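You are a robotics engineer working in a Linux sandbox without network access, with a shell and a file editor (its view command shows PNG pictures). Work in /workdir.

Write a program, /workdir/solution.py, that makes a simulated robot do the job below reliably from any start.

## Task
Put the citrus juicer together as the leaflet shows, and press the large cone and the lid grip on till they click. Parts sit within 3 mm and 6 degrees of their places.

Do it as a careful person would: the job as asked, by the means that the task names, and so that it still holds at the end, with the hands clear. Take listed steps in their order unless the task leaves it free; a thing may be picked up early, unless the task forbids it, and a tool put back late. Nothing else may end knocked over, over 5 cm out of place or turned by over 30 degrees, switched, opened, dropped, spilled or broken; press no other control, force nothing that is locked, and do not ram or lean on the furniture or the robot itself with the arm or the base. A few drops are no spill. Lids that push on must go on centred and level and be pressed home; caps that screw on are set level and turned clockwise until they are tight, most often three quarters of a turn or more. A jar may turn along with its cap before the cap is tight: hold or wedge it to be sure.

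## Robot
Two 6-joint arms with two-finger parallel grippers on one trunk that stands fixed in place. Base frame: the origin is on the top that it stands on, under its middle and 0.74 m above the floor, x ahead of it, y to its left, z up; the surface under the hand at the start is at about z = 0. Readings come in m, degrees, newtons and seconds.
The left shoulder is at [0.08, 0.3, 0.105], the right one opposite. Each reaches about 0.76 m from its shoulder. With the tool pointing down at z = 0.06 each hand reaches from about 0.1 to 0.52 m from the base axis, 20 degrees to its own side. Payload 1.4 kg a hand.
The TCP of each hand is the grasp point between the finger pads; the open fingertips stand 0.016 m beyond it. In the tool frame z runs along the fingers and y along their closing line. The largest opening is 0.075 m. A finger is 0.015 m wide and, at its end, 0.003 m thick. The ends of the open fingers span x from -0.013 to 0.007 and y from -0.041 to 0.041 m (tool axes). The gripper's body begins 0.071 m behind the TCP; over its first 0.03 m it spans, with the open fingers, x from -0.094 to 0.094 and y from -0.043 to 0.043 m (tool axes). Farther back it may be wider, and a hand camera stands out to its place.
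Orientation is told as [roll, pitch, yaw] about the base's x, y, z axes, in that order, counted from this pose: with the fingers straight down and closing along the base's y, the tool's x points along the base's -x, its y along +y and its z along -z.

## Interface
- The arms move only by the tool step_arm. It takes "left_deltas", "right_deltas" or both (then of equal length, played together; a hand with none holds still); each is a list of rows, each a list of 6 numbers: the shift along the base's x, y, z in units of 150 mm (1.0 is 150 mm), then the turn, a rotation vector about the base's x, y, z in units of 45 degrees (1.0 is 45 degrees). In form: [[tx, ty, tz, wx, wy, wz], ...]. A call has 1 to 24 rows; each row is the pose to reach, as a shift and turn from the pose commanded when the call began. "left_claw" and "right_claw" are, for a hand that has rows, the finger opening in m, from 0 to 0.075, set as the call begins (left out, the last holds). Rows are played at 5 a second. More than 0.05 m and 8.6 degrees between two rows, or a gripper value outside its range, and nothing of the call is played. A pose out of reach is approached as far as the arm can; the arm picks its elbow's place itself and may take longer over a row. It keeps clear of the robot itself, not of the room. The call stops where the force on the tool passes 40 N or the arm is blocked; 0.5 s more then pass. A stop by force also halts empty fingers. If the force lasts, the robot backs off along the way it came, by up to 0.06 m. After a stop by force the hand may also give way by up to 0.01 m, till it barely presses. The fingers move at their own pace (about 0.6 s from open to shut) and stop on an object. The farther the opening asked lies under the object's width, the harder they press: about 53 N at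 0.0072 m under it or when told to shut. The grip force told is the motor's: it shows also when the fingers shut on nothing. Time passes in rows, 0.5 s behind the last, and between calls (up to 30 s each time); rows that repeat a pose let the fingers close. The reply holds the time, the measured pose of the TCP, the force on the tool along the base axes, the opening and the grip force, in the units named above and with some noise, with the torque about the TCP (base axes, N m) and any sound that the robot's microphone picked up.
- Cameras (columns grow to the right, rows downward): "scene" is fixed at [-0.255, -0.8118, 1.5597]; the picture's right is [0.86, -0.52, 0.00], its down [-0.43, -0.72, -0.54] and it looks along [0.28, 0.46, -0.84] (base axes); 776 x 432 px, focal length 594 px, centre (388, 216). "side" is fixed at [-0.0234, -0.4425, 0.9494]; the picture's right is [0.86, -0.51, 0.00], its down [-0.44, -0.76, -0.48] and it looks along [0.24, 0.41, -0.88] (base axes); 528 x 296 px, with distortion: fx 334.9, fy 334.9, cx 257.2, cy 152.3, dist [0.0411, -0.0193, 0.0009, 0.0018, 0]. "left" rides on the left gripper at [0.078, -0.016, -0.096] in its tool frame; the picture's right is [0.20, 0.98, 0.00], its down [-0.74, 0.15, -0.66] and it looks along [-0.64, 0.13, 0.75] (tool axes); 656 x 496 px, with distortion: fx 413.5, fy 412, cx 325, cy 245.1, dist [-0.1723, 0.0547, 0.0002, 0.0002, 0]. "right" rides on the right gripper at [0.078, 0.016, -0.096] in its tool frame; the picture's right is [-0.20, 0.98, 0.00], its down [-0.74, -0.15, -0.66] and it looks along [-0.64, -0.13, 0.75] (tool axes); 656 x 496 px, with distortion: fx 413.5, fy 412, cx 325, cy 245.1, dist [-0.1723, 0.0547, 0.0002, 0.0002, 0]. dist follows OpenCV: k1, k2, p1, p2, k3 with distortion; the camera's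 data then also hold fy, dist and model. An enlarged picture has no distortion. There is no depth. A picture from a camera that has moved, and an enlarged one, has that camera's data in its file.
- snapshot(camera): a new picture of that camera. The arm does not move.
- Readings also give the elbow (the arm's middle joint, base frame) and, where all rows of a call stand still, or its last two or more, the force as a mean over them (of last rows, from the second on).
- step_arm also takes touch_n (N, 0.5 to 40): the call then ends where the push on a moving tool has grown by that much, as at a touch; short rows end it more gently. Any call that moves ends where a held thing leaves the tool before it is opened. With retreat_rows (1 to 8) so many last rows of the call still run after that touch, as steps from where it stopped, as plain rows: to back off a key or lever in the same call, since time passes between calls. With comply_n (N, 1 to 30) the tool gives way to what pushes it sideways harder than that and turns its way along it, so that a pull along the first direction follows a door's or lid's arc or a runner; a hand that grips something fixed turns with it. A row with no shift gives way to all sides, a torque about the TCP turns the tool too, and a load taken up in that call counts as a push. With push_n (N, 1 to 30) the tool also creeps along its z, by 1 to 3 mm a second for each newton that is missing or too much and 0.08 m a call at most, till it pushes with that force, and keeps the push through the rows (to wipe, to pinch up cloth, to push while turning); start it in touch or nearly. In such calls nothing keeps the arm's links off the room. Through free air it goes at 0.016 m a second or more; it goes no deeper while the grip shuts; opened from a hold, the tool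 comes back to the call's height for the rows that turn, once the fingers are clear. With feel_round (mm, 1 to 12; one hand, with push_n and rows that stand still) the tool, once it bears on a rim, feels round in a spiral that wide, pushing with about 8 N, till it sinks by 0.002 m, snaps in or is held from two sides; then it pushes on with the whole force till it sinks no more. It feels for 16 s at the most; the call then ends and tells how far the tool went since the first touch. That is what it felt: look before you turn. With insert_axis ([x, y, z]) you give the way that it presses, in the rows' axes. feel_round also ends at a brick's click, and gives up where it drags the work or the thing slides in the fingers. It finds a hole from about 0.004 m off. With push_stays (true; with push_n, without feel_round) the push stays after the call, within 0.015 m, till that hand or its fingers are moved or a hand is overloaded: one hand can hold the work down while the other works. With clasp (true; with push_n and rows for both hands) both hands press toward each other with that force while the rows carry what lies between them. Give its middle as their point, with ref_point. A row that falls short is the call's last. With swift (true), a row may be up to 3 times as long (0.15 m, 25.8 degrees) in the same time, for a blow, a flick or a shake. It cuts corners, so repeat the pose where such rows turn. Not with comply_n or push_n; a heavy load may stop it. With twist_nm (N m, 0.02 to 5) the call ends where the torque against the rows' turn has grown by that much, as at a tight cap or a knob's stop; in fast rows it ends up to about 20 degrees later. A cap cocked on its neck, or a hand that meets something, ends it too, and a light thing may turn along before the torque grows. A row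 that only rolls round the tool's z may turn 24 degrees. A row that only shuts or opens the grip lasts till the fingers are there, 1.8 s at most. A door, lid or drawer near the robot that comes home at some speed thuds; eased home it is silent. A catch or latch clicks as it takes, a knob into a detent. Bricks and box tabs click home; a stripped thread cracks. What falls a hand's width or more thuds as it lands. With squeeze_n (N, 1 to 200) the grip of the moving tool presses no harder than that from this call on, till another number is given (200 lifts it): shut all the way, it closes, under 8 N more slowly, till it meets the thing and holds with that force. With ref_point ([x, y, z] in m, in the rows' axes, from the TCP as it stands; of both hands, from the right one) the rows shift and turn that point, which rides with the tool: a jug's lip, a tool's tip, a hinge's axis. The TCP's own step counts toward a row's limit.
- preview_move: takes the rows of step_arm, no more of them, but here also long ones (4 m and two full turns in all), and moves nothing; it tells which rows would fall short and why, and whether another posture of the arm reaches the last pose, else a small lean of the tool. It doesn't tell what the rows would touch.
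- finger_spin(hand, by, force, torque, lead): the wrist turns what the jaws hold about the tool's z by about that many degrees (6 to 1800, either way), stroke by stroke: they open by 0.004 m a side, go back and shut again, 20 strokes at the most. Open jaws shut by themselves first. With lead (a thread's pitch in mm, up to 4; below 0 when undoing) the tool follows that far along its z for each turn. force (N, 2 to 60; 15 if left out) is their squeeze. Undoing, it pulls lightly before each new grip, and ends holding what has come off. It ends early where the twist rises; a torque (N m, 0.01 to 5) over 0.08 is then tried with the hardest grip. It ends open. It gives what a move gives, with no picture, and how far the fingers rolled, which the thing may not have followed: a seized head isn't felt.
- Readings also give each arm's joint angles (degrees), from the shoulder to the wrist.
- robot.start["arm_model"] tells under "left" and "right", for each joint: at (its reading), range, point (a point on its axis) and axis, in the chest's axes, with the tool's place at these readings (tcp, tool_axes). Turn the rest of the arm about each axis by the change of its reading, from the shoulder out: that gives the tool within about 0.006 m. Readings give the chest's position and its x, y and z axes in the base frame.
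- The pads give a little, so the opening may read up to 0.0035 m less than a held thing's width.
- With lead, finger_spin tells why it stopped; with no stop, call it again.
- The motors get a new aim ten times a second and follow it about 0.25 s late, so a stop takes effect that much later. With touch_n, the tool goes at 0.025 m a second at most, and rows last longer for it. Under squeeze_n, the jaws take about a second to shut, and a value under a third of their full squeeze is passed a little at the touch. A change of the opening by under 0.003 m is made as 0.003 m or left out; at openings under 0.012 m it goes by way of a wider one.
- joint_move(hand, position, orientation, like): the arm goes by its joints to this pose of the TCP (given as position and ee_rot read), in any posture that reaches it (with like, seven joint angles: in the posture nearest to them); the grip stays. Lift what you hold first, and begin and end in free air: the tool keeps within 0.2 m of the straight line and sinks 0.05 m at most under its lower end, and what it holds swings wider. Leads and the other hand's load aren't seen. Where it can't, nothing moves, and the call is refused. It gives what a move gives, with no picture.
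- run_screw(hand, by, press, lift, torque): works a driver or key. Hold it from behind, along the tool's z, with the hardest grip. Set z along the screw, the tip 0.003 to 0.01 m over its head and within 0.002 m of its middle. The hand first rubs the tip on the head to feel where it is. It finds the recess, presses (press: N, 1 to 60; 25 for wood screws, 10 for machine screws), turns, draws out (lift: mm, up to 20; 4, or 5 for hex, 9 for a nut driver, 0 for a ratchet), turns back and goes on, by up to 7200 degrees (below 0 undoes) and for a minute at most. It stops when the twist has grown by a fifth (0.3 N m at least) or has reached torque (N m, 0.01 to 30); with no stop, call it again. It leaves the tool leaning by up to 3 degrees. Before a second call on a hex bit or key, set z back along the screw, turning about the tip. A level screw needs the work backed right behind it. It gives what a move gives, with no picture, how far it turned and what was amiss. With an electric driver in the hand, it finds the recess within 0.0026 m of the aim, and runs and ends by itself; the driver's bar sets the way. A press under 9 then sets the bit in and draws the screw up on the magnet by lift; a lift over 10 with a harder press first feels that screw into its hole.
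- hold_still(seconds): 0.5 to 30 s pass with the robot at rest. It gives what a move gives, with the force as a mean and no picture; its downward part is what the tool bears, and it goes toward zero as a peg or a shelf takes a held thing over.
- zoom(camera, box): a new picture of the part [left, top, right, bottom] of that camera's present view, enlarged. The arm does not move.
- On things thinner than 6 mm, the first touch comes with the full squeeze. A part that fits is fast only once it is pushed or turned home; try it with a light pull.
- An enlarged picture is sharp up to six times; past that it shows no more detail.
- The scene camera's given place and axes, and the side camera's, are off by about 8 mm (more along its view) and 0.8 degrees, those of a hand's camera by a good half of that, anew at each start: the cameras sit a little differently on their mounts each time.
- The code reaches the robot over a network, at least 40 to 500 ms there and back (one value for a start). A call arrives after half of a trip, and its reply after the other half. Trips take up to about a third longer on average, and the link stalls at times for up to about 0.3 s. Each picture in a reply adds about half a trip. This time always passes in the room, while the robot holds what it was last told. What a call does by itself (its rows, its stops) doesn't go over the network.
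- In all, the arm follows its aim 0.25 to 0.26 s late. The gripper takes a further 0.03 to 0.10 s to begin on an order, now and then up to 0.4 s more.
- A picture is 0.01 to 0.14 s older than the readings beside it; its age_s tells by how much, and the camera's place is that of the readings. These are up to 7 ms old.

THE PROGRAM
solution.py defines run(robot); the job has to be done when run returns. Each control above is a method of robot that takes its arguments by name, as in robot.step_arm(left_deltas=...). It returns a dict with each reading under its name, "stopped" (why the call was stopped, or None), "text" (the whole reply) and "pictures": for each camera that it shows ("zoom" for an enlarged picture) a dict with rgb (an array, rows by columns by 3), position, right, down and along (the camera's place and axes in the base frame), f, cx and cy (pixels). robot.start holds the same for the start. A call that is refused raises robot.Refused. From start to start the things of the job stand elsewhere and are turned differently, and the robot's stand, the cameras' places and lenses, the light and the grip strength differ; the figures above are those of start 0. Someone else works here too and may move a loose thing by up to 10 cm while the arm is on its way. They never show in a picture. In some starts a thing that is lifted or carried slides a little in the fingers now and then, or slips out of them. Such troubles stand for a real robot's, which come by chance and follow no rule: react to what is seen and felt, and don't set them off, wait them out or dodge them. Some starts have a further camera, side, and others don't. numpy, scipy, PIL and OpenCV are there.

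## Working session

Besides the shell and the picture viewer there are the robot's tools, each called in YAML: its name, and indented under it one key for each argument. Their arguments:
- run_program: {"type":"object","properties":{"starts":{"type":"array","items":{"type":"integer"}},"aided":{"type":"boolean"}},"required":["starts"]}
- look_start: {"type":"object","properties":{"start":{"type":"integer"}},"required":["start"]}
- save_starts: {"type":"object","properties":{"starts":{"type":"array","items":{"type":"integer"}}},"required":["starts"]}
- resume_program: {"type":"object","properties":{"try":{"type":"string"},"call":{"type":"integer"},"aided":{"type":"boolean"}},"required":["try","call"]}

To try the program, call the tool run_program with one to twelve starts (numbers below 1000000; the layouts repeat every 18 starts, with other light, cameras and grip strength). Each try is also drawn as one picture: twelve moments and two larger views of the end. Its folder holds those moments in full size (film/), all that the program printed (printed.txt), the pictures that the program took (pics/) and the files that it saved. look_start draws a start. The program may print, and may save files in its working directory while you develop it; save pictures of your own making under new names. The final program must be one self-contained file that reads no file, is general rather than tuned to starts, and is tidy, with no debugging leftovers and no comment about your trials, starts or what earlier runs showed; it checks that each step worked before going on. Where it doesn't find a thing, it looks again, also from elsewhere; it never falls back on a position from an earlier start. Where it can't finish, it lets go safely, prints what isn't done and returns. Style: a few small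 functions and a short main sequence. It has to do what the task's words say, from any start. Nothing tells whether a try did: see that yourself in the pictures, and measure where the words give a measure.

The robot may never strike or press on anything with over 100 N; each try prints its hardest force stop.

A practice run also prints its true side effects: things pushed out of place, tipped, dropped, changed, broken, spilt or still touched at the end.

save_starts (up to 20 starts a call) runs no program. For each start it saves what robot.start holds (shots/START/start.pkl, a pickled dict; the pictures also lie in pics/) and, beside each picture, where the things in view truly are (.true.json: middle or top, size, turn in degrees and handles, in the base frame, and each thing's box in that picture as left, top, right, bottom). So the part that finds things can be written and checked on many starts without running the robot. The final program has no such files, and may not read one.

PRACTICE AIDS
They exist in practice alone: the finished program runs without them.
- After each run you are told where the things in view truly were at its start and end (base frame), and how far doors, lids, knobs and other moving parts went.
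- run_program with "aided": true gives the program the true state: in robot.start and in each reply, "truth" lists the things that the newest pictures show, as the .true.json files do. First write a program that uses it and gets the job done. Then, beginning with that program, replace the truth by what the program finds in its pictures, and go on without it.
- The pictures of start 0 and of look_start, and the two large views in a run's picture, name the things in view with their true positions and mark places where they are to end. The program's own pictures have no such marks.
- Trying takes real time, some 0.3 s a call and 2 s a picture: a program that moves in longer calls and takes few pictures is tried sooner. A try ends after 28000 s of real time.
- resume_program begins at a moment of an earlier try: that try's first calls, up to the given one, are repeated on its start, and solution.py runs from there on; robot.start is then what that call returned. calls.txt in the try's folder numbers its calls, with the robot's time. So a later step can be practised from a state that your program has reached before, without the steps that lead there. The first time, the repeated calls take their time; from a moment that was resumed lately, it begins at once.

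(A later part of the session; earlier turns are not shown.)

```bash
cd /workdir && sed -n 720,1210p solution.py
```

```text
    def forward(self, joints):
        """Tool poses, joint axes and joint places."""
        angles = (joints - self.zero)[..., None, None]
        links = np.eye(4) + np.sin(angles) * self.screws + (1 - np.cos(angles)) * (self.screws @ self.screws)
        for i in range(1, 6):
            links[..., i, :, :] = links[..., i - 1, :, :] @ links[..., i, :, :]
        axes, points = ((links[..., :3, :3] @ v[..., None])[..., 0] for v in (self.axes, self.points))
        return links[..., 5, :, :] @ self.tool, axes, points + links[..., :3, 3]

    def solve(self, goals, seed=None):
        """Joint angles for tool poses, and how far they are from their limits (-1: out of reach)."""
        joints = np.tile(self.zero if seed is None else seed, goals.shape[:-2] + (1,))
        if seed is None:
            wrist = goals[..., :3, 3] - .16 * goals[..., :3, 2] - self.points[0]
            joints[..., 0] = np.arctan2(wrist[..., 1], wrist[..., 0]) * self.axes[0, 2]
        for _ in range(16):
            at, axes, points = self.forward(joints)
            miss = change(at, goals) * [1, 1, 1, .2, .2, .2]
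            if abs(miss).max() < 2e-5:
                break
            pull = np.concatenate([np.cross(axes, at[..., None, :3, 3] - points), .2 * axes], -1)
            step = np.linalg.solve(pull @ pull.swapaxes(-1, -2) + 1e-5 * np.eye(6), pull @ miss[..., None])[..., 0]
            step /= np.maximum(1, 2 * abs(step).max(-1, keepdims=True))
            joints = np.clip(joints + step, *self.limits.T)
        room = np.minimum(joints - self.limits[:, 0], self.limits[:, 1] - joints).min(-1)
        return joints, np.where(norm(miss, axis=-1) < .001, room, -1)


class Arm:
    """An arm. Its true pose is its reading with the errors of its stand and of its joints."""

    def __init__(self, cell, side):
        self.cell, self.side, self.chain = cell, side, Chain(cell.robot.start, side)
        self.shoulder, self.joints, self.load = self.chain.points[0], self.chain.zero, None
        self.stand, self.offsets, self.slack = np.eye(4), np.zeros(6), np.zeros(6)
        self.friction = np.outer([-1, 1], FRICTION)
        cell.belief.enrol(self, np.r_[[.004] * 3, [.01] * 3, [.012] * 3, [.04] * 3, SLACK])
        self.read(cell.robot.start)
        self.aimed, self.eye = self.joints, Eye(cell, side, self)
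        self.fingers = Part(cell.belief, 'fingers', OPEN_FINGERS, carrier=self, local=np.eye(4))

    def read(self, reply):
        turn = Rotation.from_euler('xyz', reply[self.side + '_ee_rot'], degrees=True).as_rotvec()
        at = pose(turn, reply[self.side + '_position']) @ pointing(0, 0)
        self.note(at, np.radians(reply[self.side + '_joint angles'])[JOINTS])
        self.opening, self.squeezes = reply[self.side + '_grip_width'], reply[self.side + '_grasp_force'] > 10

    def note(self, at, joints):
        """Take in a new reading of the tool's pose. The joints' slack changes as they move."""
        joints = self.chain.solve(at, joints)[0]
        keep = np.exp(-max(norm(joints - self.joints) - .002, 0) / .4)
        self.cell.belief.widen(self.slots[12:], SLACK * np.sqrt(1 - keep ** 2), keep)
        self.joints, self.slack = joints, self.slack * keep

    def posture(self, joints):
        """True tool pose, joint axes and joint places for these readings."""
        at, axes, points = self.chain.forward(joints + self.offsets + self.slack)
        return self.stand @ at, axes @ self.stand[:3, :3].T, apply(self.stand, points)

    def place(self):
        return self.posture(self.joints)[0]

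    def solve(self, goals, near=False):
        """Readings that bring the tool truly to these poses, and their room to the limits."""
        error = self.offsets + self.slack
        joints, room = self.chain.solve(inv(self.stand) @ goals, self.joints + error if near else None)
        return joints - error, room - abs(error[2])

    def sway(self):
        _, axes, points = self.posture(self.joints)
        turns = np.c_[np.cross(points, axes), axes].T
        sway = np.zeros((6, len(self.cell.belief.cov)))
        sway[:, self.slots] = np.hstack([adjoint(pose(shift=self.shoulder)), turns, turns])
        return sway

    def correct(self, step):
        self.stand = changed(self.stand, step[:6], self.shoulder)
        self.offsets, self.slack = self.offsets + step[6:12], self.slack + step[12:]

    def bearing(self, point):
        return np.arctan2(*(point - self.shoulder)[1::-1])

    def nodded(self, joints, angle):
        """A posture, raised by the shoulder."""
        return joints - np.eye(6)[1] * angle

    def turned(self, joints, outward):
        """A posture, turned by an angle from straight ahead toward the arm's own side."""
        return np.r_[np.sign(self.shoulder[1]) * self.chain.axes[0, 2] * outward, joints[1:]]

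    def solids(self, opening):
        """Fingers, hand and camera, each with its pose in the tool's frame."""
        fingers = [(finger, pose(shift=Y * side * opening / 2)) for finger, side in zip(FINGERS, (1, -1))]
        return fingers + [(solid, np.eye(4)) for solid in HAND] + [(CAMERA, self.eye.local)]

    def skeleton(self, joints):
        """The tool's pose, and the line through the links up to the motor that juts out of the wrist."""
        tool, axes, points = self.posture(joints)
        return tool, np.vstack([points[:5], points[4] + .03 * axes[4] * np.sign(axes[4] @ (points[4] - points[5]))])

    def body(self):
        """The solids of the hand and the links, each with its pose."""
        tool, pivots = self.skeleton(self.joints)
        links = [Solid(np.vstack([a + LINK.corners, b + LINK.corners])) for a, b in zip(pivots, pivots[1:])]
        return [(solid, tool @ at) for solid, at in self.solids(self.opening)] + [(link, np.eye(4)) for link in links]

    def command(self, aims, opening=None, **options):
        """Send the joints' aims, one for each row."""
        aims = np.clip(aims, *(self.chain.limits + [DEG / 2, -DEG / 2]).T)
        if opening is not None:
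            options[self.side + '_claw'] = float(np.clip(opening, 0, WIDEST))
        for rows in np.array_split(aims, (len(aims) + 23) // 24):
            poses = self.chain.forward(np.vstack([self.aimed, rows]))[0]
            deltas = change(poses[0], poses[1:]) / np.repeat([.15, 45 * DEG], 3)
            reply = self.cell.call('step_arm', **{self.side + '_deltas': deltas.tolist()}, **options)
            stop = reply['stopped'] or ('out of reach' in reply['text'] and 'a pose is out of reach')
            self.aimed = self.joints if stop else rows[-1]
            if self.load and self.opening < .6 * self.load.design.pinch[2] - .001:
                part, self.load = self.load, None
                self.cell.lose(part)
                raise Setback(f'the {part.name} slipped out')
            if stop or 'leant on' in reply['text']:
                raise Setback(stop or 'an arm touched something')

    def play(self, path, opening=None, free=True):
        """Follow a path of readings, each joint aimed past it by what its friction holds back.
        In free air, what the joints end off the path tells their friction better; if that is much,
        something is in the way, and the arm goes back."""
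        weight, lead, aims = self.load.design.weight if self.load else 0, np.zeros(6), []
        for step, joints in zip(np.diff([self.joints, *path], axis=0), path):
            lead = np.clip(lead + 10 * step, *self.friction)
            aims.append(joints + lead + self.strain(joints, weight))
        self.command(self.ramp(aims[0])[:-1] + aims + [aims[-1], aims[-1], aims[-1] - lead], opening)
        if free and norm((self.posture(path[-1])[0] - self.place())[:3, 3]) > .025:
            self.play(path[norm(path - self.joints, axis=1).argmin()::-1], free=False)
            raise Setback('something is in the way')
        if free:
            self.friction += (self.friction == lead) * (path[-1] - self.joints) / 4
            self.friction = np.clip(self.friction, np.outer([-1.7, .3], FRICTION), np.outer([-.3, 1.7], FRICTION))

    def strain(self, joints, force):
        """How far past a posture the soft joints are aimed to bear a downward force at the pads."""
        tool, axes, points = self.chain.forward(joints)
        return np.cross(axes, apply(tool, PAD * Z) - points)[:, 2] * force / STIFFNESS

    def ramp(self, aim):
        """Small steps from the last aim to another."""
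        return list(np.linspace(self.aimed, aim, int(abs(aim - self.aimed).sum() / (4 * DEG)) + 2)[1:])

    def glide(self, goal, stride=.008, free=True):
        """Move the tool in a straight line."""
        step = change(self.place(), goal)
        count = int(max(norm(step[:3]) / stride, norm(step[3:]) / (3 * DEG))) + 3
        path, room = self.solve(changed(self.place(), np.outer(eased(count), step)), near=True)
        if room[-1] < -.5:
            raise Setback('a pose is out of reach')
        self.play(path, free=free)

    def nudge(self, point, shift, joints, ways):
        """Shift a point that moves with the tool by a few joints alone, which spares the others' friction."""
        _, axes, points = self.posture(self.joints)
        pull, step = np.cross(axes, point - points)[np.ix_(joints, ways)], np.zeros(6)
        step[joints] = np.linalg.lstsq(pull.T, shift[ways], rcond=.2)[0]
        self.play(self.joints + np.outer(eased(3 + int(norm(shift[ways]) / .002)), step), free=False)

    def lift(self, height, free=True):
        """Raise the tool: straight up as far as it reaches, and the rest by the shoulder."""
        heights = np.linspace(0, height, 9)
        straight = heights[self.solve(raised(self.place(), heights), near=True)[1] > -.5].max(initial=0)
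        self.glide(raised(self.place(), straight), free=free)
        if straight < height:
            self.nudge(self.place()[:3, 3], Z * (height - straight), *NOD)

    def settle(self, goal, within, spot=PAD * Z, free=True):
        """Glide to a pose, and nudge a spot of the tool's frame to where it should be. Tells what is left."""
        for _ in range(6):
            point = apply(self.place(), spot)
            miss = apply(goal, spot) - point
            if norm(miss[:2]) > .003 or abs(miss[2]) > .006 or norm(change(self.place(), goal)[3:]) > 2 * DEG:
                self.glide(goal, .005, free)
            elif abs(miss[2]) > within + .001:
                self.nudge(point, miss, *NOD)
            elif norm(miss[:2]) > within:
                self.nudge(point, miss, *FLEX)
            else:
                break
        return norm(apply(goal, spot) - apply(self.place(), spot))

    def relax(self):
        self.command(self.ramp(self.joints) + [self.joints])

    def grip(self, opening, **options):
        """Rest where the arm is, and move the fingers."""
        self.command(self.ramp(self.joints) + [self.joints] * 5, opening, **options)

    def bear_down(self, tool, force):
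        """Push the pads straight down from a tool pose, by the give of the joints."""
        joints = self.solve(tool, near=True)[0]
        lead = self.strain(joints, -force)
        aim = joints + lead + np.clip(lead, -FRICTION, FRICTION)
        self.command(self.ramp(aim) + [aim])


# ---------------------------------------------------------------- the cell, and planning in it

BOARD = .008
AMPLE = np.array([.04, .025, .02, .02, .015])
PERCHES = np.radians([(0, -15, 80, 80, 90, 0), (0, 2, 72, 62, 90, 0)])


class Cell:
    """The robot and the parts."""

    def __init__(self, robot):
        self.robot, self.belief = robot, Belief()
        self.arms, self.scene = [Arm(self, 'left'), Arm(self, 'right')], Eye(self, 'scene')
        self.base = Part(self.belief, 'base', BASE)
        self.steps = [Part(self.belief, design.name, design.shape, design) for design in STEPS]
        self.shaft, self.jug = self.steps[:2]
        self.socket = Part(self.belief, 'socket', SOCKET, carrier=self.base, local=raised(np.eye(4), .0553))
        self.handle = Part(self.belief, 'handle', HANDLE, carrier=self.jug)
        self.holder = Part(self.belief, 'holder', RACKED_SHAFT)
        self.parts = [self.base, *self.steps, self.socket, self.handle, self.holder]
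        self.stack, self.spots, self.front, self.whim = [self.base], [], .48, 0.

    def call(self, control, **arguments):
        try:
            reply = getattr(self.robot, control)(**arguments)
        except self.robot.Refused as refusal:
            raise Setback(str(refusal)) from None
        for arm in self.arms:
            if control != 'zoom':
                arm.read(reply)
            if arm.load and any(sound in reply.get('heard', '') for sound in ('snap', 'click')):
                arm.load.clicked = bool(on_juicer(self, arm.load.place()))
        return reply

    def lose(self, part):
        """A part has left the fingers. Over the juicer it has most likely fallen to its seat."""
        if on_juicer(self, part.place()):
            part.hand_to(self.base)
            part.put(on_axis(self, part))
            part.unsettle(.007, 8 * DEG)
        else:
            part.forget()

    def other(self, arm):
        return self.arms[arm is self.arms[0]]

    def guide(self, part, height):
        """The part on which another is centred when its foot is this high over the base's."""
        name = part.design.host if height > part.design.entry - .012 else part.design.bed
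        return next(p for p in self.parts if p.name == name)

    def blockers(self, eye, part, own=True):
        """The arms and parts that may hide a part from a camera."""
        if part and part.shape is OPEN_FINGERS:
            return []
        arms = [solid for arm in self.arms for solid in arm.body()[:3 * own if arm.eye is eye else None]]
        return arms + [(p.shape, p.place()) for p in [self.base, *self.steps, self.holder]
                       if p.known and p is not part and (part is self.shaft or not p.shape.clear)
                       and not (part is self.socket and p is self.base)]


class Room:
    """The free room for an arm. Parts that it works on may come closer; so may a load's foot."""

    def __init__(self, arm, close=(), absent=(), alone=False):
        cell, self.arm = arm.cell, arm
        known = [p for p in cell.parts if p.known]
        carried = [p for p in known if arm in (p.carrier, getattr(p.carrier, 'carrier', None))]
        self.load = [(p.shape.hull, inv(arm.place()) @ p.place()) for p in carried if p not in absent]
        clouds = [(apply(p.place(), p.shape.skin), .01 * (p in close)) for p in known
                  if p not in carried and p not in absent]
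        other = cell.other(arm)
        clouds += [(POST.skin + (arm.shoulder + other.shoulder) / 2 * Y - .03 * X, -.02),
                   (SHOULDER.skin + other.shoulder * [1, 1, 0], -.02)]
        if not alone:
            clouds += [(apply(at, solid.skin), -.015) for solid, at in other.body()]
        self.points = np.vstack([points for points, _ in clouds])
        self.spare = np.concatenate([np.full(len(points), spare) for points, spare in clouds])
        self.front = max([p.middle()[0] + p.shape.radius for p in known if p not in carried] + [cell.front])

    def behind_front(self, points):
        """How far points stay back from where the leaflet may stand."""
        return (self.front + .03 + .35 * points[:, 2] - points[:, 0]).min()

    def gaps(self, joints, opening, floor=BOARD):
        """How far the arm and its load stay from the parts, the rest of the robot, the arm itself,
        the table and the front. floor: how low the fingers may come."""
        tool, pivots = self.arm.skeleton(joints)
        near, apart = norm(self.points - apply(tool, -.08 * Z), axis=1) < .26, np.ones(len(self.points))
        own = np.vstack([np.linspace(pivots[0] * [1, 1, 0], pivots[0] + .05 * Z, 6), np.linspace(*pivots[1:3], 10)])
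        gaps = [(1, 1, self.behind_front(pivots) - .045)]
        for i, (solid, at) in enumerate(self.arm.solids(opening) + self.load):
            corners, back = apply(tool @ at, solid.corners), inv(tool @ at)
            apart[near] = np.minimum(apart[near], solid.gaps(apply(back, self.points[near])))
            gaps.append(((solid.gaps(apply(back, own)) - np.repeat([.046, .038], [6, 10])).min(),
                         corners[:, 2].min() - (floor if i < 2 else max(floor, BOARD)), self.behind_front(corners)))
        for a, b in zip(pivots[1:], pivots[2:]):
            along = np.clip((self.points - a) @ (b - a) / norm(b - a) ** 2, 0, 1)
            apart = np.minimum(apart, norm(self.points - a - along[:, None] * (b - a), axis=1) - .042)
        return np.r_[[(apart + self.spare)[group].min(initial=1) for group in (self.spare >= 0, self.spare < 0)],
                     np.min(gaps, 0)]


def sweep(arm, start, end):
    """A gentle path in the joints from one posture to another."""
    poses = arm.chain.forward(np.linspace(start, end, 11))[0]
    steps = change(poses[:-1], poses[1:])
    count = int(16 * max(norm(steps[:, :3], axis=1).max() / .04, norm(steps[:, 3:], axis=1).max() / (6 * DEG))) + 3
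    return start + np.outer(eased(count), end - start)


def ways(arm, start, goal):
    """Paths between two postures: the direct one, then ones by more and more raised postures."""
    corners = [[start, goal], [np.r_[start[0], goal[1:]], goal], [start, np.r_[goal[0], start[1:]]]]
    routes = [[arm.nodded(joints, angle) for joints in route] for angle in (0, .15, .4) for route in corners]
    for headings in ([(start[0] + goal[0]) / 2], [start[0]], [goal[0]], [start[0], goal[0]]):
        routes += [[np.r_[heading, perch[1:]] for heading in headings] for perch in PERCHES]
    for route in routes:
        stops = [start, *route, goal]
        yield np.vstack([sweep(arm, a, b) for a, b in zip(stops, stops[1:]) if (a != b).any()] + [goal])


def travel(arm, goal, opening=None):
    """Go to a posture by the first way that leaves ample room, or else by the one that leaves most.
    The farther the tool is from both ends, the more room it should have. The fingers open only at the end."""
    room, ends, width = Room(arm), np.array([arm.joints, goal]), min(arm.opening, opening or WIDEST)
    at_ends = np.array([room.gaps(joints, width) for joints in ends])
    least, best, best_cost = np.minimum(at_ends.min(0), .007) - .002 - .01 * arm.cell.whim, None, np.inf
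    for path in ways(arm, *ends):
        tools = arm.chain.forward(np.vstack([ends, path]))[0][:, :3, 3]
        ample = np.minimum((at_ends + .4 * norm(tools[2:, None] - tools[:2], axis=2)[..., None]).min(1), AMPLE)
        lack = ((ample - [room.gaps(joints, width) for joints in path]) / (ample - least)).clip(0)
        cost = (lack ** 4).sum() + .001 * len(path)
        if lack.max() < 1 and cost < best_cost:
            best, best_cost = path, cost
        if lack.max() < .25:
            break
    if best is None:
        raise Setback('no way is free')
    arm.play(best, opening if width == opening else None)
    if opening and opening > width + .003:
        arm.grip(opening)


def park(arm):
    goal = arm.turned(PERCHES[0], 20 * DEG)
    if norm(arm.joints - goal) > .15:
        travel(arm, goal, None if arm.load else WIDEST)


def viewpoint(arm, points, part=None, slope=45 * DEG, distance=.28, aside=0., clear=.03, alone=False):
    """The posture from which the camera best shows these points, near the wished slope, distance
    and bearing of its look, and how far it falls short of that."""
    target, room, eye = points.mean(0), Room(arm, alone=alone), arm.eye
    sight = unit(eye.local[:3, 2] - .33 * eye.local[:3, 1])
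    turn, tilt, length = grid(np.arange(-60, 61, 15) * DEG, np.arange(-20, 66, 10) * DEG,
                              distance * np.array([.65, .8, 1, 1.2, 1.45, 1.75]))
    tools = pointing(arm.bearing(target) + turn, tilt)
    tools[:, :3, 3] = target - (tools[:, :3, :3] @ (eye.local[:3, 3] + np.outer(length, sight))[..., None])[..., 0]
    joints, leeway = arm.solve(tools)
    cost = abs(np.arcsin(-tools[:, 2, :3] @ sight) - slope) + abs(np.log(length / distance)) + .5 * abs(turn - aside)
    cost += arm.cell.whim * RANDOM.random(len(cost))
    blockers, best, best_cost = arm.cell.blockers(eye, part, own=False), None, np.inf
    floor = .05 if all(p.known for p in arm.cell.steps) else .1
    for i in np.argsort(cost):
        if cost[i] < best_cost and leeway[i] > 5 * DEG and room.gaps(joints[i], WIDEST, floor).min() > clear:
            view = View(tools[i] @ eye.local, .87 * eye.lens['f'], eye.size / 2, eye.size)
            view.blockers = [(solid, tools[i] @ at) for solid, at in arm.solids(WIDEST)[:3]] + blockers
            total = cost[i] + 2 * (1 - view.shows(points).mean())
            if total < best_cost:
                best, best_cost = joints[i], total
    return best_cost, best


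def view_from(arm, points, part=None, **wishes):
    """Go where the camera shows these points. Tells whether there is such a place."""
    joints = viewpoint(arm, points, part, **wishes)[1]
    if joints is not None:
        travel(arm, joints, WIDEST)
    return joints is not None


def inspect(cell, points, part=None, **wishes):
    """Bring the hand camera that can see these points best to them, and return that camera."""
    arm = min(cell.arms, key=lambda arm: viewpoint(arm, points, part, alone=True, **wishes)[0])
    park(cell.other(arm))
    view_from(arm, points, part, **wishes)
    return arm.eye


# ---------------------------------------------------------------- choosing grasps

LEANS = np.arange(-180, 180, 5) * DEG


def span(part):
    """How wide the fingers open to take a part."""
    return min(part.design.pinch[2] + part.design.gape, WIDEST)


def grasps(part):
    """Tool poses in a part's frame, one for each side and lean."""
    radius, height, _ = part.design.pinch
    side, lean = grid([1, -1] if radius else [0], LEANS)
    pads = pose(Z * 30 * DEG * part.shape.keyed, np.outer(side * radius, Y) + height * Z)
    return pads @ pointing(0, lean) @ pose(shift=-PAD * Z)


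def lowest(part, at):
    return apply(at, part.shape.skin)[:, 2].min()


def on_juicer(cell, at):
    return norm((at - cell.base.place())[:2, 3]) < .08


def rise(cell, part, at):
    """How far above this pose the part, or the fingers round it, are clear of what is there."""
    own = apply(at, part.shape.skin)[:, 2].max() - apply(at, part.design.pinch[1] * Z)[2] + .025
    if not on_juicer(cell, at):
        return own
    return max(own, max(apply(p.place(), p.shape.skin)[:, 2].max() for p in cell.stack) + .015 - lowest(part, at))


def ratings(arm, part, at, holds):
    """For each of the holds: how well the arm has the part at this pose and above it (0: not at all,
    1: easily), and the tool's pose at the best spin about the part's axis."""
    cell, there = arm.cell, not arm.load and np.allclose(at, part.place())
    room = Room(arm, [part] + cell.stack * bool(on_juicer(cell, at)), [] if there else [part], alone=True)
    spins = pose(np.outer(np.arange(0, 360, 60 if part.shape.keyed else 15) * DEG, Z))
    tools = at @ spins @ holds[:, None]
    rating, floor = np.zeros(tools.shape[:2]), lowest(part, at) - .01
    enough = np.r_[.012 if there or on_juicer(cell, at) else .025, [.012] * 4]
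    tried = tuple(np.nonzero((tools[..., 2, 2] < -.15) & (abs(tools[..., 2, 1]) < .45)))
    if len(tried[0]):
        joints, leeway = arm.solve(raised(tools[tried][:, None], np.array([0, rise(cell, part, at)])))
        ease = np.minimum(leeway.min(1) / (15 * DEG), 1) - .06 * norm(joints[:, 0, 4:] - [np.pi / 2, 0], axis=1) \
            - .1 * joints[:, 0, 1].clip(0) ** 2 - .35 * np.arccos(-tools[tried][:, 2, 2]) ** 2
        ease *= 1 - cell.whim * RANDOM.random(len(ease))
        for k in np.argsort(-ease):
            hold, spin = tried[0][k], tried[1][k]
            if ease[k] > max(rating[hold].max(), .1):
                free = min((room.gaps(q, span(part), floor) / enough).min() for q in joints[k])
                rating[hold, spin] = ease[k] * np.clip(free, 0, 1)
    return rating.max(1), tools[np.arange(len(tools)), rating.argmax(1)]


def on_axis(cell, part, height=None):
    """The centred pose at which a part's foot is this high over the base's, by default at its seat."""
    height = height or part.design.seat
    guide, base = cell.guide(part, height).place(), cell.base.place()
    at = guide @ pose(shift=Z * (height - (inv(base) @ guide)[2, 3]))
    return changed(at, np.r_[0, 0, 0, turn_between(at[:3, 2], base[:3, 2])])


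def stations(arm, part, tilts):
    """Poses in which an arm may lay a part down, at the handiest of the places that have been cleared."""
    taken = np.vstack([p.sample() for p in arm.cell.parts if p.known and part not in (p, p.carrier)])
    free = [spot for spot in arm.cell.spots if norm((taken - spot)[:, :2], axis=1).min() > part.shape.size + .01]
    return [pose(shift=spot + BOARD * Z) @ rest for rest in rests(part.shape, tilts, 30)
            for spot in sorted(free, key=lambda spot: abs(norm((spot - arm.shoulder)[:2]) - .33))[:1]]


def plan(cell, part):
    """The arm and its tool's pose to take a part, and where to bring it: onto the juicer (None) if one
    grasp serves at both ends, or else to the pose on the table from which it gets there most easily.
    Onto its side a part may be let drop from a tilt of 15 degrees."""
    holds, at = grasps(part), part.place()
    takes, tools = map(np.array, zip(*[ratings(arm, part, at, holds) for arm in cell.arms]))
    takes *= 1 - 1.5 * cell.whim * RANDOM.random((2, 1))
    ends, rated = [None], [[ratings(arm, part, on_axis(cell, part), holds)[0] for arm in cell.arms]]
    if np.minimum(takes, rated[0]).max() < .3:
        ends += [end for arm in cell.arms for end in stations(arm, part, [0, *part.shape.tilts()])]
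        rated += [[ratings(arm, part, end, holds)[0] for arm in cell.arms] for end in ends[1:]]
    rated = np.array(rated)
    lying = np.array([end is not None and abs(end[2, 2]) < .9 for end in ends])[:, None, None]
    puts = np.maximum(rated, .8 * lying * np.maximum(np.roll(rated, 3, -1), np.roll(rated, -3, -1)))
    links, worth = np.minimum(rated[:, None], puts).max((2, 3)), np.eye(len(ends))[0]
    for _ in range(3):
        worth[1:] = .6 * np.minimum(links[1:], worth).max(1)
    rating = np.minimum(np.minimum(takes, puts), worth[:, None, None]) * (1 + .2 * takes * puts)
    end, side, hold = np.unravel_index(rating.argmax(), rating.shape)
    if rating.max() < .03:
        raise Setback(f'there is no way to take the {part.name}')
    return cell.arms[side], tools[side, hold], ends[end]


# ---------------------------------------------------------------- finding the parts
```

```bash
cd /workdir && sed -n 1210,1700p solution.py
```

```text
# ---------------------------------------------------------------- finding the parts

TILE = np.column_stack(grid(np.arange(-.05, .05, .003), np.arange(-.05, .05, .003), [0]))
TABLE = np.column_stack(grid(np.arange(.1, .61, .1), np.arange(-.6, .71, .1), [BOARD / 2]))
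PATCH = np.column_stack(grid(np.linspace(-.11, .11, 5), np.linspace(-.11, .11, 5), [BOARD]))
FAR = .6  # the leaflet's drawings look like parts that lie farther ahead than this
LOOKOUT = np.radians([0, -20, 100, 84, 90, 0])


def rests(shape, tilts, step):
    """The poses in which a shape lies at these tilts, toward bearings so many degrees apart."""
    return [shape.resting(tilt, bearing) for tilt in tilts
            for bearing in np.arange(0, 360 if .1 < tilt < 3 else 1, step) * DEG]


def sightings(view, shape, fallen):
    """The poses on the table at which a shape best matches a view, a few for each way in which it may lie."""
    probes = shape.middle(np.eye(4)) + .6 * shape.radius * np.array([X, Y, -X, -Y, 0 * X])
    kinds = [(rests(shape, [tilt], 20), []) for tilt in ([0, 15 * DEG, *shape.tilts()] if fallen else [0])]
    for centre in TABLE[view.frames(TABLE + probes[-1], .05)]:
        places = centre + TILE
        places = places[view.tinted(shape, view.project(places[:, None] + probes)).mean(1) > .4]
        if len(places) and view.shows(shape.sample(pose(shift=places.mean(0)))).mean() > .4:
            for poses, found in kinds:
                for rest in poses:
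                    scores = view.matches(shape, pose(shift=places.mean(0)) @ rest, places - places.mean(0))
                    found += [(scores[i], pose(shift=places[i]) @ rest) for i in peaks(scores, places, .012, 2)]
    return [at for _, found in kinds for _, at in sorted(found, key=lambda sighting: -sighting[0])[:4]]


def rivals(cell, part, at):
    """The parts that are thought to be where this part would be."""
    return [p for p in [cell.base, *cell.steps, cell.holder] if p.known and p is not part and p.carrier is None
            and norm(p.middle() - part.shape.middle(at)) < .6 * (p.shape.radius + part.shape.radius)]


def has_boss(view, at):
    """Whether the picture shows the base's dark boss on its light top."""
    boss, top = (view.sample(view.project(apply(at, Shape.ring(r, z, 12, 0)[None, :, :3])))
                 for r, z in ((.009, .075), (.04, .0553)))
    return np.median(boss) < .6 * np.median(top)


def detect(eye, views, part, fallen, hints=()):
    """Seek a part on the table, and take the best fit that has its colour and no better explanation."""
    cell, shape, fits = eye.cell, part.shape, []
    for view in views:
        eye.aim(view, part)
        for guess in [*hints, *sightings(view, shape, fallen or bool(shape.tint))]:
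            found = fit(view, shape, guess, view.along(shape, guess, .006, .025))
            overlap, upright = view.overlap(shape, found.at), 1 + .1 * np.digitize(found.at[2, 2], (.9, .99))
            expected = any(norm(shape.middle(found.at) - shape.middle(hint)) < .01 for hint in hints[:1])
            least = shape.sure + (-.04 if shape.tint and overlap > .7 else 0 if expected else .08)
            if (found.score > least and overlap > .4 and view.shows(shape.sample(found.at)).mean() > .6
                    and (fallen or expected or shape.middle(found.at)[0] < FAR)
                    and all(p.trust < found.score for p in rivals(cell, part, found.at))
                    and (shape is not BASE or has_boss(view, found.at))):
                fits.append(((found.score * overlap) ** 3 * found.edges * upright, found))
    if fits:
        found = max(fits, key=lambda rated: rated[0])[1]
        for rival in rivals(cell, part, found.at):
            rival.forget()
        part.local, part.trust = found.at, found.score
        part.unsettle(.1, .3, keep=0)
        eye.absorb(part, found)
        part.lies_at(*(0, .0005, .2 * DEG) if part is cell.base else (BOARD / 2, .004))


def scan(eye, wanted=(), fallen=False):
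    """Look over the table. Measure the parts that are known, and seek the wanted ones that are not."""
    cell = eye.cell
    strips = [np.column_stack(grid([.1, .58], [y - .2, y + .2], [0, .05])) for y in (-.38, -.1, .18, .46)]
    views = [eye.picture(points) for points in ([None] if eye.carrier else strips)]
    for view, part in itertools.product(views, [cell.base, *cell.steps, cell.holder]):
        if eye.carrier and part.known and part.carrier is None and part.shape is not HOLDER:
            eye.aim(view, part)
            if view.shows(part.sample()).mean() > .8:
                eye.measure(view, part)
    for part in sorted(wanted, key=lambda p: -p.shape.sure):
        if not part.known:
            detect(eye, views, part, fallen)


def lookouts(cell, wanted):
    """The cameras one after another, each brought to a place from which it looks over the table."""
    yield from (arm.eye for arm in cell.arms)
    for part in wanted:
        if not part.known and part.last_seen is not None:
            with contextlib.suppress(Setback):
                yield inspect(cell, PATCH + part.last_seen[:3, 3] * [1, 1, 0], slope=65 * DEG, distance=.35)
    for arm in cell.arms:
        park(arm)
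    yield cell.scene
    for heading, arm in itertools.product((-55, -20, 30, 0), cell.arms[::-1]):
        with contextlib.suppress(Setback):
            park(cell.other(arm))
            travel(arm, arm.turned(LOOKOUT, heading * DEG))
        yield from (arm.eye, cell.scene)


def seek(cell, wanted):
    """Look for parts from one place after another till they are found."""
    for fallen in (False, True):
        eyes = lookouts(cell, wanted)
        while not all(part.known for part in wanted) and (eye := next(eyes, None)):
            scan(eye, wanted, fallen)
    for part in wanted:
        if not part.known:
            raise Setback(f'the {part.name} is nowhere to be seen')


def examine(cell, part):
    """Look closely at a part on the table, and find out anew how it lies and how it is turned."""
    eye = inspect(cell, part.sample(), part, distance=.2 + 1.5 * part.shape.size)
    if part is cell.shaft:
        eye.find_turn(part, 60 * DEG)
        return
    view = eye.picture(eye.surround(part, .015))
    eye.aim(view, part)
    hints = [part.place(), *likely_shifts(view, part.shape, part.place(), .03, np.array([X, Y]))]
    part.forget()
    detect(eye, [view], part, part.last_seen[2, 2] < .9, hints)
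    if not part.known:
        scan(eye, [part])
        raise Setback(f'the {part.name} is not where it was')
    if part is cell.jug:
        cell.handle.local = np.eye(4)
        eye.find_turn(cell.handle, 360 * DEG)


def marker(cell):
    """The part of the juicer that shows best where it stands."""
    return max(cell.stack, key=lambda part: part.shape.radius * (not part.shape.clear))


def has_moved(arm):
    """Measure where the juicer stands, if need be from a better place. Tells whether it has been moved."""
    cell, eye, post, before = arm.cell, arm.eye, arm.joints, arm.cell.base.middle()
    marks = [part for part in cell.stack[::-1] if part.shape.radius >= BASE.radius and part is not cell.jug]
    if not any(eye.look(mark, reach=.02) for mark in marks[:2]):
        view_from(arm, np.vstack([mark.sample() for mark in marks]), cell.base, slope=30 * DEG, distance=.35)
        if not any(eye.finds(mark) for mark in marks[::-1]):
            raise Setback('the juicer is not where it was')
    if norm(cell.base.middle() - before) < .02:
        if norm(arm.joints - post) > .05:
            travel(arm, post)
        return False
    if cell.jug in cell.stack:
        eye.find_turn(cell.handle, 360 * DEG)
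    elif cell.shaft not in cell.stack:
        eye.find_turn(cell.socket, 60 * DEG)
    return True


def wake(cell):
    """Raise the hands, and learn from the fingers in the pictures how the cameras sit."""
    for arm in cell.arms:
        arm.glide(pose(shift=arm.place()[:3, 3] * [1, 1, 0] + .2 * Z) @ pointing(0, 22 * DEG), .02)
        arm.eye.look(arm.fingers)
    for arm in cell.arms:
        park(arm)
        arm.eye.look(arm.fingers)


def survey(cell):
    """Find the parts, and learn by looks at the base from several places how the arms are off."""
    wanted = [cell.base, cell.holder, *cell.steps[1:]]
    scan(cell.scene, wanted)
    seek(cell, [cell.base])
    for arm in cell.arms[::-1]:
        park(cell.other(arm))
        for aside in (-30 * DEG, 30 * DEG):
            view_from(arm, cell.base.sample(), cell.base, slope=45 * DEG + aside / 3, aside=aside)
            if not arm.eye.finds(cell.base):
                cell.base.forget()
                raise Setback('the base is not where it was')
            scan(arm.eye, wanted)
        arm.eye.find_turn(cell.socket, 60 * DEG)
    cell.base.trust = 1.
    with contextlib.suppress(Setback):
        seek(cell, wanted)
    seek(cell, [cell.holder, cell.jug])
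    cell.shaft.local, cell.holder.shape = cell.holder.place(), HOLDER
    cell.shaft.unsettle(.005, 3 * DEG)
    examine(cell, cell.jug)


# ---------------------------------------------------------------- taking and laying down

def follow(arm, part):
    """Look at a part on the way to it, and make sure that it is still there."""
    before = part.middle()
    if not arm.eye.look(part, reach=.03):
        part.forget()
        raise Setback(f'the {part.name} is not where it was')
    if norm(part.middle() - before) > .02:
        raise Setback(f'the {part.name} has been moved')


def pick(arm, part, tool):
    """Take a part with the tool at this pose, and lift it."""
    cell, high = arm.cell, rise(arm.cell, part, part.place())
    tips = min(apply(tool @ at, finger.corners)[:, 2].min() for finger, at in arm.solids(span(part))[:2])
    grasp = inv(part.place()) @ raised(tool, max(lowest(part, part.place()) + .001 - tips, 0))
    park(cell.other(arm))
    travel(arm, arm.solve(raised(tool, high))[0], span(part))
    follow(arm, part)
    arm.settle(raised(part.place() @ grasp, high - .012), .003)
    follow(arm, part)
    arm.glide(raised(part.place() @ grasp, .005))
    arm.eye.look(part)
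    if arm.settle(part.place() @ grasp, .001) > .005:
        arm.lift(high, free=False)
        raise Setback(f'something keeps the fingers from the {part.name}')
    arm.grip(0)
    if abs(arm.opening + .001 - part.design.pinch[2]) > .004:
        raise Setback(f'the fingers missed the {part.name}')
    if lowest(part, part.place()) < .02:
        cell.spots.append(part.middle() * [1, 1, 0])
        cell.front = max(cell.front, part.middle()[0] + part.shape.radius)
    part.hand_to(arm)
    arm.load = part
    part.unsettle(.002, 2 * DEG)
    arm.lift(high)
    arm.eye.look(part, reach=.01)


def holding(arm, at, turn=0., keyed=False):
    """The tool pose that has the load's foot and axis as in this pose. About that axis the load is turned
    from how it is now: by an angle, or till its hexagon is keyed to the pose's."""
    now = arm.load.place()
    now = changed(now, np.r_[(at - now)[:3, 3], turn_between(now[:3, 2], at[:3, 2])])
    if keyed:
        turn = (change(now, at)[3:] @ at[:3, 2] + 30 * DEG) % (60 * DEG) - 30 * DEG
    return now @ pose(Z * turn) @ inv(arm.load.local)


def carry(arm, at, least=0.):
    """Bring the load over a pose. Tells whether the arm, as it holds it, can put it there."""
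    (rating,), (tool,) = ratings(arm, arm.load, at, inv(arm.load.local)[None])
    if rating > least:
        travel(arm, arm.solve(raised(tool, rise(arm.cell, arm.load, at)))[0])
    return rating > least


def release(arm, carrier):
    """Let go of the load, and draw the hand up."""
    part = arm.load
    arm.relax()
    part.hand_to(carrier)
    arm.load = None
    arm.grip(span(part))
    part.unsettle(.002, 2 * DEG)
    arm.lift(rise(arm.cell, part, part.place()))


def lay_down(arm, wished=None):
    """Put the load on the table: near the wished pose, or without one upright if that can be done."""
    part = arm.load
    if wished is None:
        places = stations(arm, part, [0, 20 * DEG, *part.shape.tilts(), 45 * DEG, 135 * DEG])
    else:
        hinge = unit(np.cross(Z, wished[:3, 2]))
        places = [changed(changed(wished, np.r_[0, 0, 0, hinge * tip * DEG]), np.r_[0, 0, 0, Z * turn * DEG])
                  for turn, tip in itertools.product((0, 8, -8, 16, -16), (0, 15, -15))]
    for least, at in itertools.product((.15, 0), places):
        at = raised(at, BOARD - lowest(part, at))
        if carry(arm, at, least):
            arm.eye.look(part, reach=.01)
            arm.settle(holding(arm, raised(at, .006)), .003)
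            arm.glide(holding(arm, raised(at, -.003)), .003, free=False)
            return release(arm, None)
    raise Setback(f'there is no place to put the {part.name} down')


# ---------------------------------------------------------------- putting a part on

def level(cell, part):
    """How high a part's foot is over the base's."""
    return (inv(cell.base.place()) @ part.place())[2, 3]


def misfit(cell, part):
    """How far a part's rim is above its place, or half of how far it is off its axis."""
    at = inv(on_axis(cell, part)) @ part.place()
    return max(norm(at[:2, 3]) / 2, at[2, 3] + part.shape.radius * angle_between(at[:3, 2], Z))


def watch(cell, part):
    """Measure a part and its guide with both cameras. Tells whether one of them shows the part."""
    guides = dict.fromkeys([cell.stack[-1], cell.guide(part, level(cell, part))])
    return any([arm.eye.look(*guides, part, reach=.005) for arm in cell.arms])


def seated(cell, part):
    """Whether a part that stands free on the juicer is home."""
    shown = watch(cell, part)
    return part.clicked if part.design.click else shown and misfit(cell, part) < .005


def line_up(arm, height, lead):
    """Hold the load a little above a height, where a nod of the shoulder brings it to its axis, shifted by lead."""
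    for gap, within in ((.006, .001), (.005, .0005)):
        arm.load.unsettle(.001, DEG)
        watch(arm.cell, arm.load)
        goal = pose(shift=lead) @ holding(arm, on_axis(arm.cell, arm.load, height), keyed=arm.load.shape.keyed)
        _, axes, points = arm.posture(arm.joints)
        nod = axes[1] * gap / np.cross(axes[1], goal[:3, 3] - points[1])[2]
        arm.settle(changed(goal, np.r_[0, 0, 0, nod], points[1]), within, arm.load.local[:3, 3])


def sink(arm, lead, turn):
    """Lower the load along its axis as far as it goes easily, turning it first. Tells whether it is well in."""
    cell, part, before, drift = arm.cell, arm.load, np.inf, np.zeros(3)
    while part.design.seat + .001 < level(cell, part) < before - .004:
        before = level(cell, part)
        at = pose(shift=lead) @ on_axis(cell, part, max(before - .014, part.design.seat - .003))
        goal = pose(shift=-drift) @ holding(arm, at, turn)
        joints, leeway = arm.solve(goal, near=True)
        if turn and (leeway < 2 * DEG or Room(arm, cell.stack, [part]).gaps(joints, arm.opening).min() < .005):
            return False
        arm.glide(goal, .004, free=False)
        turn, drift = 0., .7 * drift + .4 * (part.place() - at)[:3, 3] * [1, 1, 0]
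    return level(cell, part) < part.design.seat + .01


def lower(arm, height, lead):
    """Lower the load through a height. A hexagon that does not go in is turned to and fro till it does."""
    part = arm.load
    arm.nudge(part.place()[:3, 3], Z * (height - .005 - level(arm.cell, part)), *NOD)
    for turn in [0] + part.design.hexagon * ([10] * 4 + [-10] * 8):
        if sink(arm, lead, turn * DEG):
            break


def press(arm):
    """Press the load down, harder and harder, till it clicks."""
    part, tool = arm.load, arm.place()
    for force in range(10, 49, 4):
        with contextlib.suppress(Setback):
            arm.bear_down(raised(tool, arm.place()[2, 3] - tool[2, 3]), force)
        if not arm.load:
            raise Setback(f'the {part.name} slipped out')
        if part.clicked:
            break
    arm.relax()


def centre(arm):
    """Bring the load, within its play, onto the base's axis. Pressing may have dragged the parts below it."""
    cell, part = arm.cell, arm.load
    marks = list(dict.fromkeys([marker(cell), part]))
    if part.clicked:
        marks[0].unsettle(.001, .1 * DEG)
    for gain in (1, 1.5, 2, 2):
        for viewer in cell.arms:
            viewer.eye.look(*marks)
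        foot = part.place()[:3, 3]
        shift = apply(cell.base.place(), Z * level(cell, part)) - foot
        if not .0008 < norm(shift) < .006:
            break
        arm.nudge(foot, unit(shift) * min(gain * norm(shift), .004), *FLEX)
        part.unsettle(.0005, .3 * DEG)


def hover(arm):
    """Hold the load over the juicer, with the other arm's camera on both, and see that its host is in order."""
    cell, part, watcher = arm.cell, arm.load, arm.cell.other(arm)
    host = cell.guide(part, part.design.entry)
    for _ in range(3):
        if not carry(arm, on_axis(cell, part)):
            raise Setback(f'the {part.name} has turned in the fingers')
        view_from(watcher, np.vstack([part.sample(), host.sample()]), part, slope=25 * DEG, distance=.3)
        if not has_moved(watcher):
            break
    if host in cell.stack:
        host.unsettle(.002, 2 * DEG)
    part.unsettle(.004, 5 * DEG)
    watch(cell, part)
    if host is cell.stack[-1] and misfit(cell, host) > .007:
        cell.stack.pop()
        raise Setback(f'the {host.name} has left its seat')


def insert(arm):
    """Put the load onto the juicer. Where it meets an edge, the soft wrist lets it slide the way that
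    the fingers lean, so it is aimed a little short of the middle."""
    cell, part, design = arm.cell, arm.load, arm.load.design
    hover(arm)
    height = design.entry
    for short in (.001, .003, .001, .004):
        lead = -short * arm.place()[:3, 2] * [1, 1, 0]
        line_up(arm, height, lead)
        lower(arm, height, lead)
        part.unsettle(.001, DEG)
        watch(cell, part)
        if design.click and not part.clicked and level(cell, part) < design.seat + .008:
            press(arm)
        if part.clicked if design.click else misfit(cell, part) < .004:
            centre(arm)
            break
        height = np.clip(level(cell, part), design.seat + .007, design.entry)
    else:
        if level(cell, part) > design.seat + .01:
            arm.lift(rise(cell, part, part.place()), free=False)
            raise Setback(f'the {part.name} does not go on')
    release(arm, cell.base)
    if not seated(cell, part):
        raise Setback(f'the {part.name} does not sit right')
    cell.stack.append(part)


# ---------------------------------------------------------------- the job

TRIES = 10


def advance(cell):
    """Bring the next part to its place, or to a pose on the table from which it gets there."""
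    part = cell.steps[len(cell.stack) - 1]
    if part.carrier is cell.base:
        inspect(cell, part.sample(), part, slope=30 * DEG)
        if seated(cell, part):
            return cell.stack.append(part)
    seek(cell, [part])
    if part.carrier is None:
        examine(cell, part)
    arm, tool, station = plan(cell, part)
    pick(arm, part, tool)
    return insert(arm) if station is None else lay_down(arm, station)


def recover(cell):
    """Free the hands after a setback."""
    for arm in cell.arms:
        with contextlib.suppress(Setback):
            if arm.load and arm.load.clicked:
                release(arm, cell.base)
            elif arm.load:
                lay_down(arm)
            elif arm.squeezes:
                arm.grip(arm.opening + .02)
                arm.lift(.03, free=False)


def review(cell):
    """See that the parts that were clicked on are still in their places."""
    for part in cell.steps:
        eyes = (inspect(cell, part.sample(), part, slope=slope * DEG) for slope in (25, 45))
        if part.clicked and not any(eye.look(part, reach=.015) for eye in eyes):
            cell.stack.remove(part)
            raise Setback(f'the {part.name} has left its place')


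def persist(cell, step, done):
    """Repeat a step till it is done. After each setback there is more whim in its choices."""
    cell.whim = 0.
    for _ in range(TRIES):
        try:
            step(cell)
        except Setback as setback:
            print(f'{setback}; trying again')
            cell.whim = min(cell.whim + .1, .4)
            recover(cell)
        if done():
            return
    raise Setback('giving up')


def run(robot):
    cell = Cell(robot)
    with contextlib.suppress(Setback):
        wake(cell)
    try:
        persist(cell, survey, lambda: cell.shaft.known and cell.handle.known)
        for part in cell.steps:
            persist(cell, advance, lambda: part in cell.stack)
        review(cell)
    except Setback as setback:
        print(f'{setback}. Not in place:', ', '.join(part.name for part in cell.steps if part not in cell.stack))
        recover(cell)
    for arm in cell.arms:
        with contextlib.suppress(Setback):
            park(arm)
```

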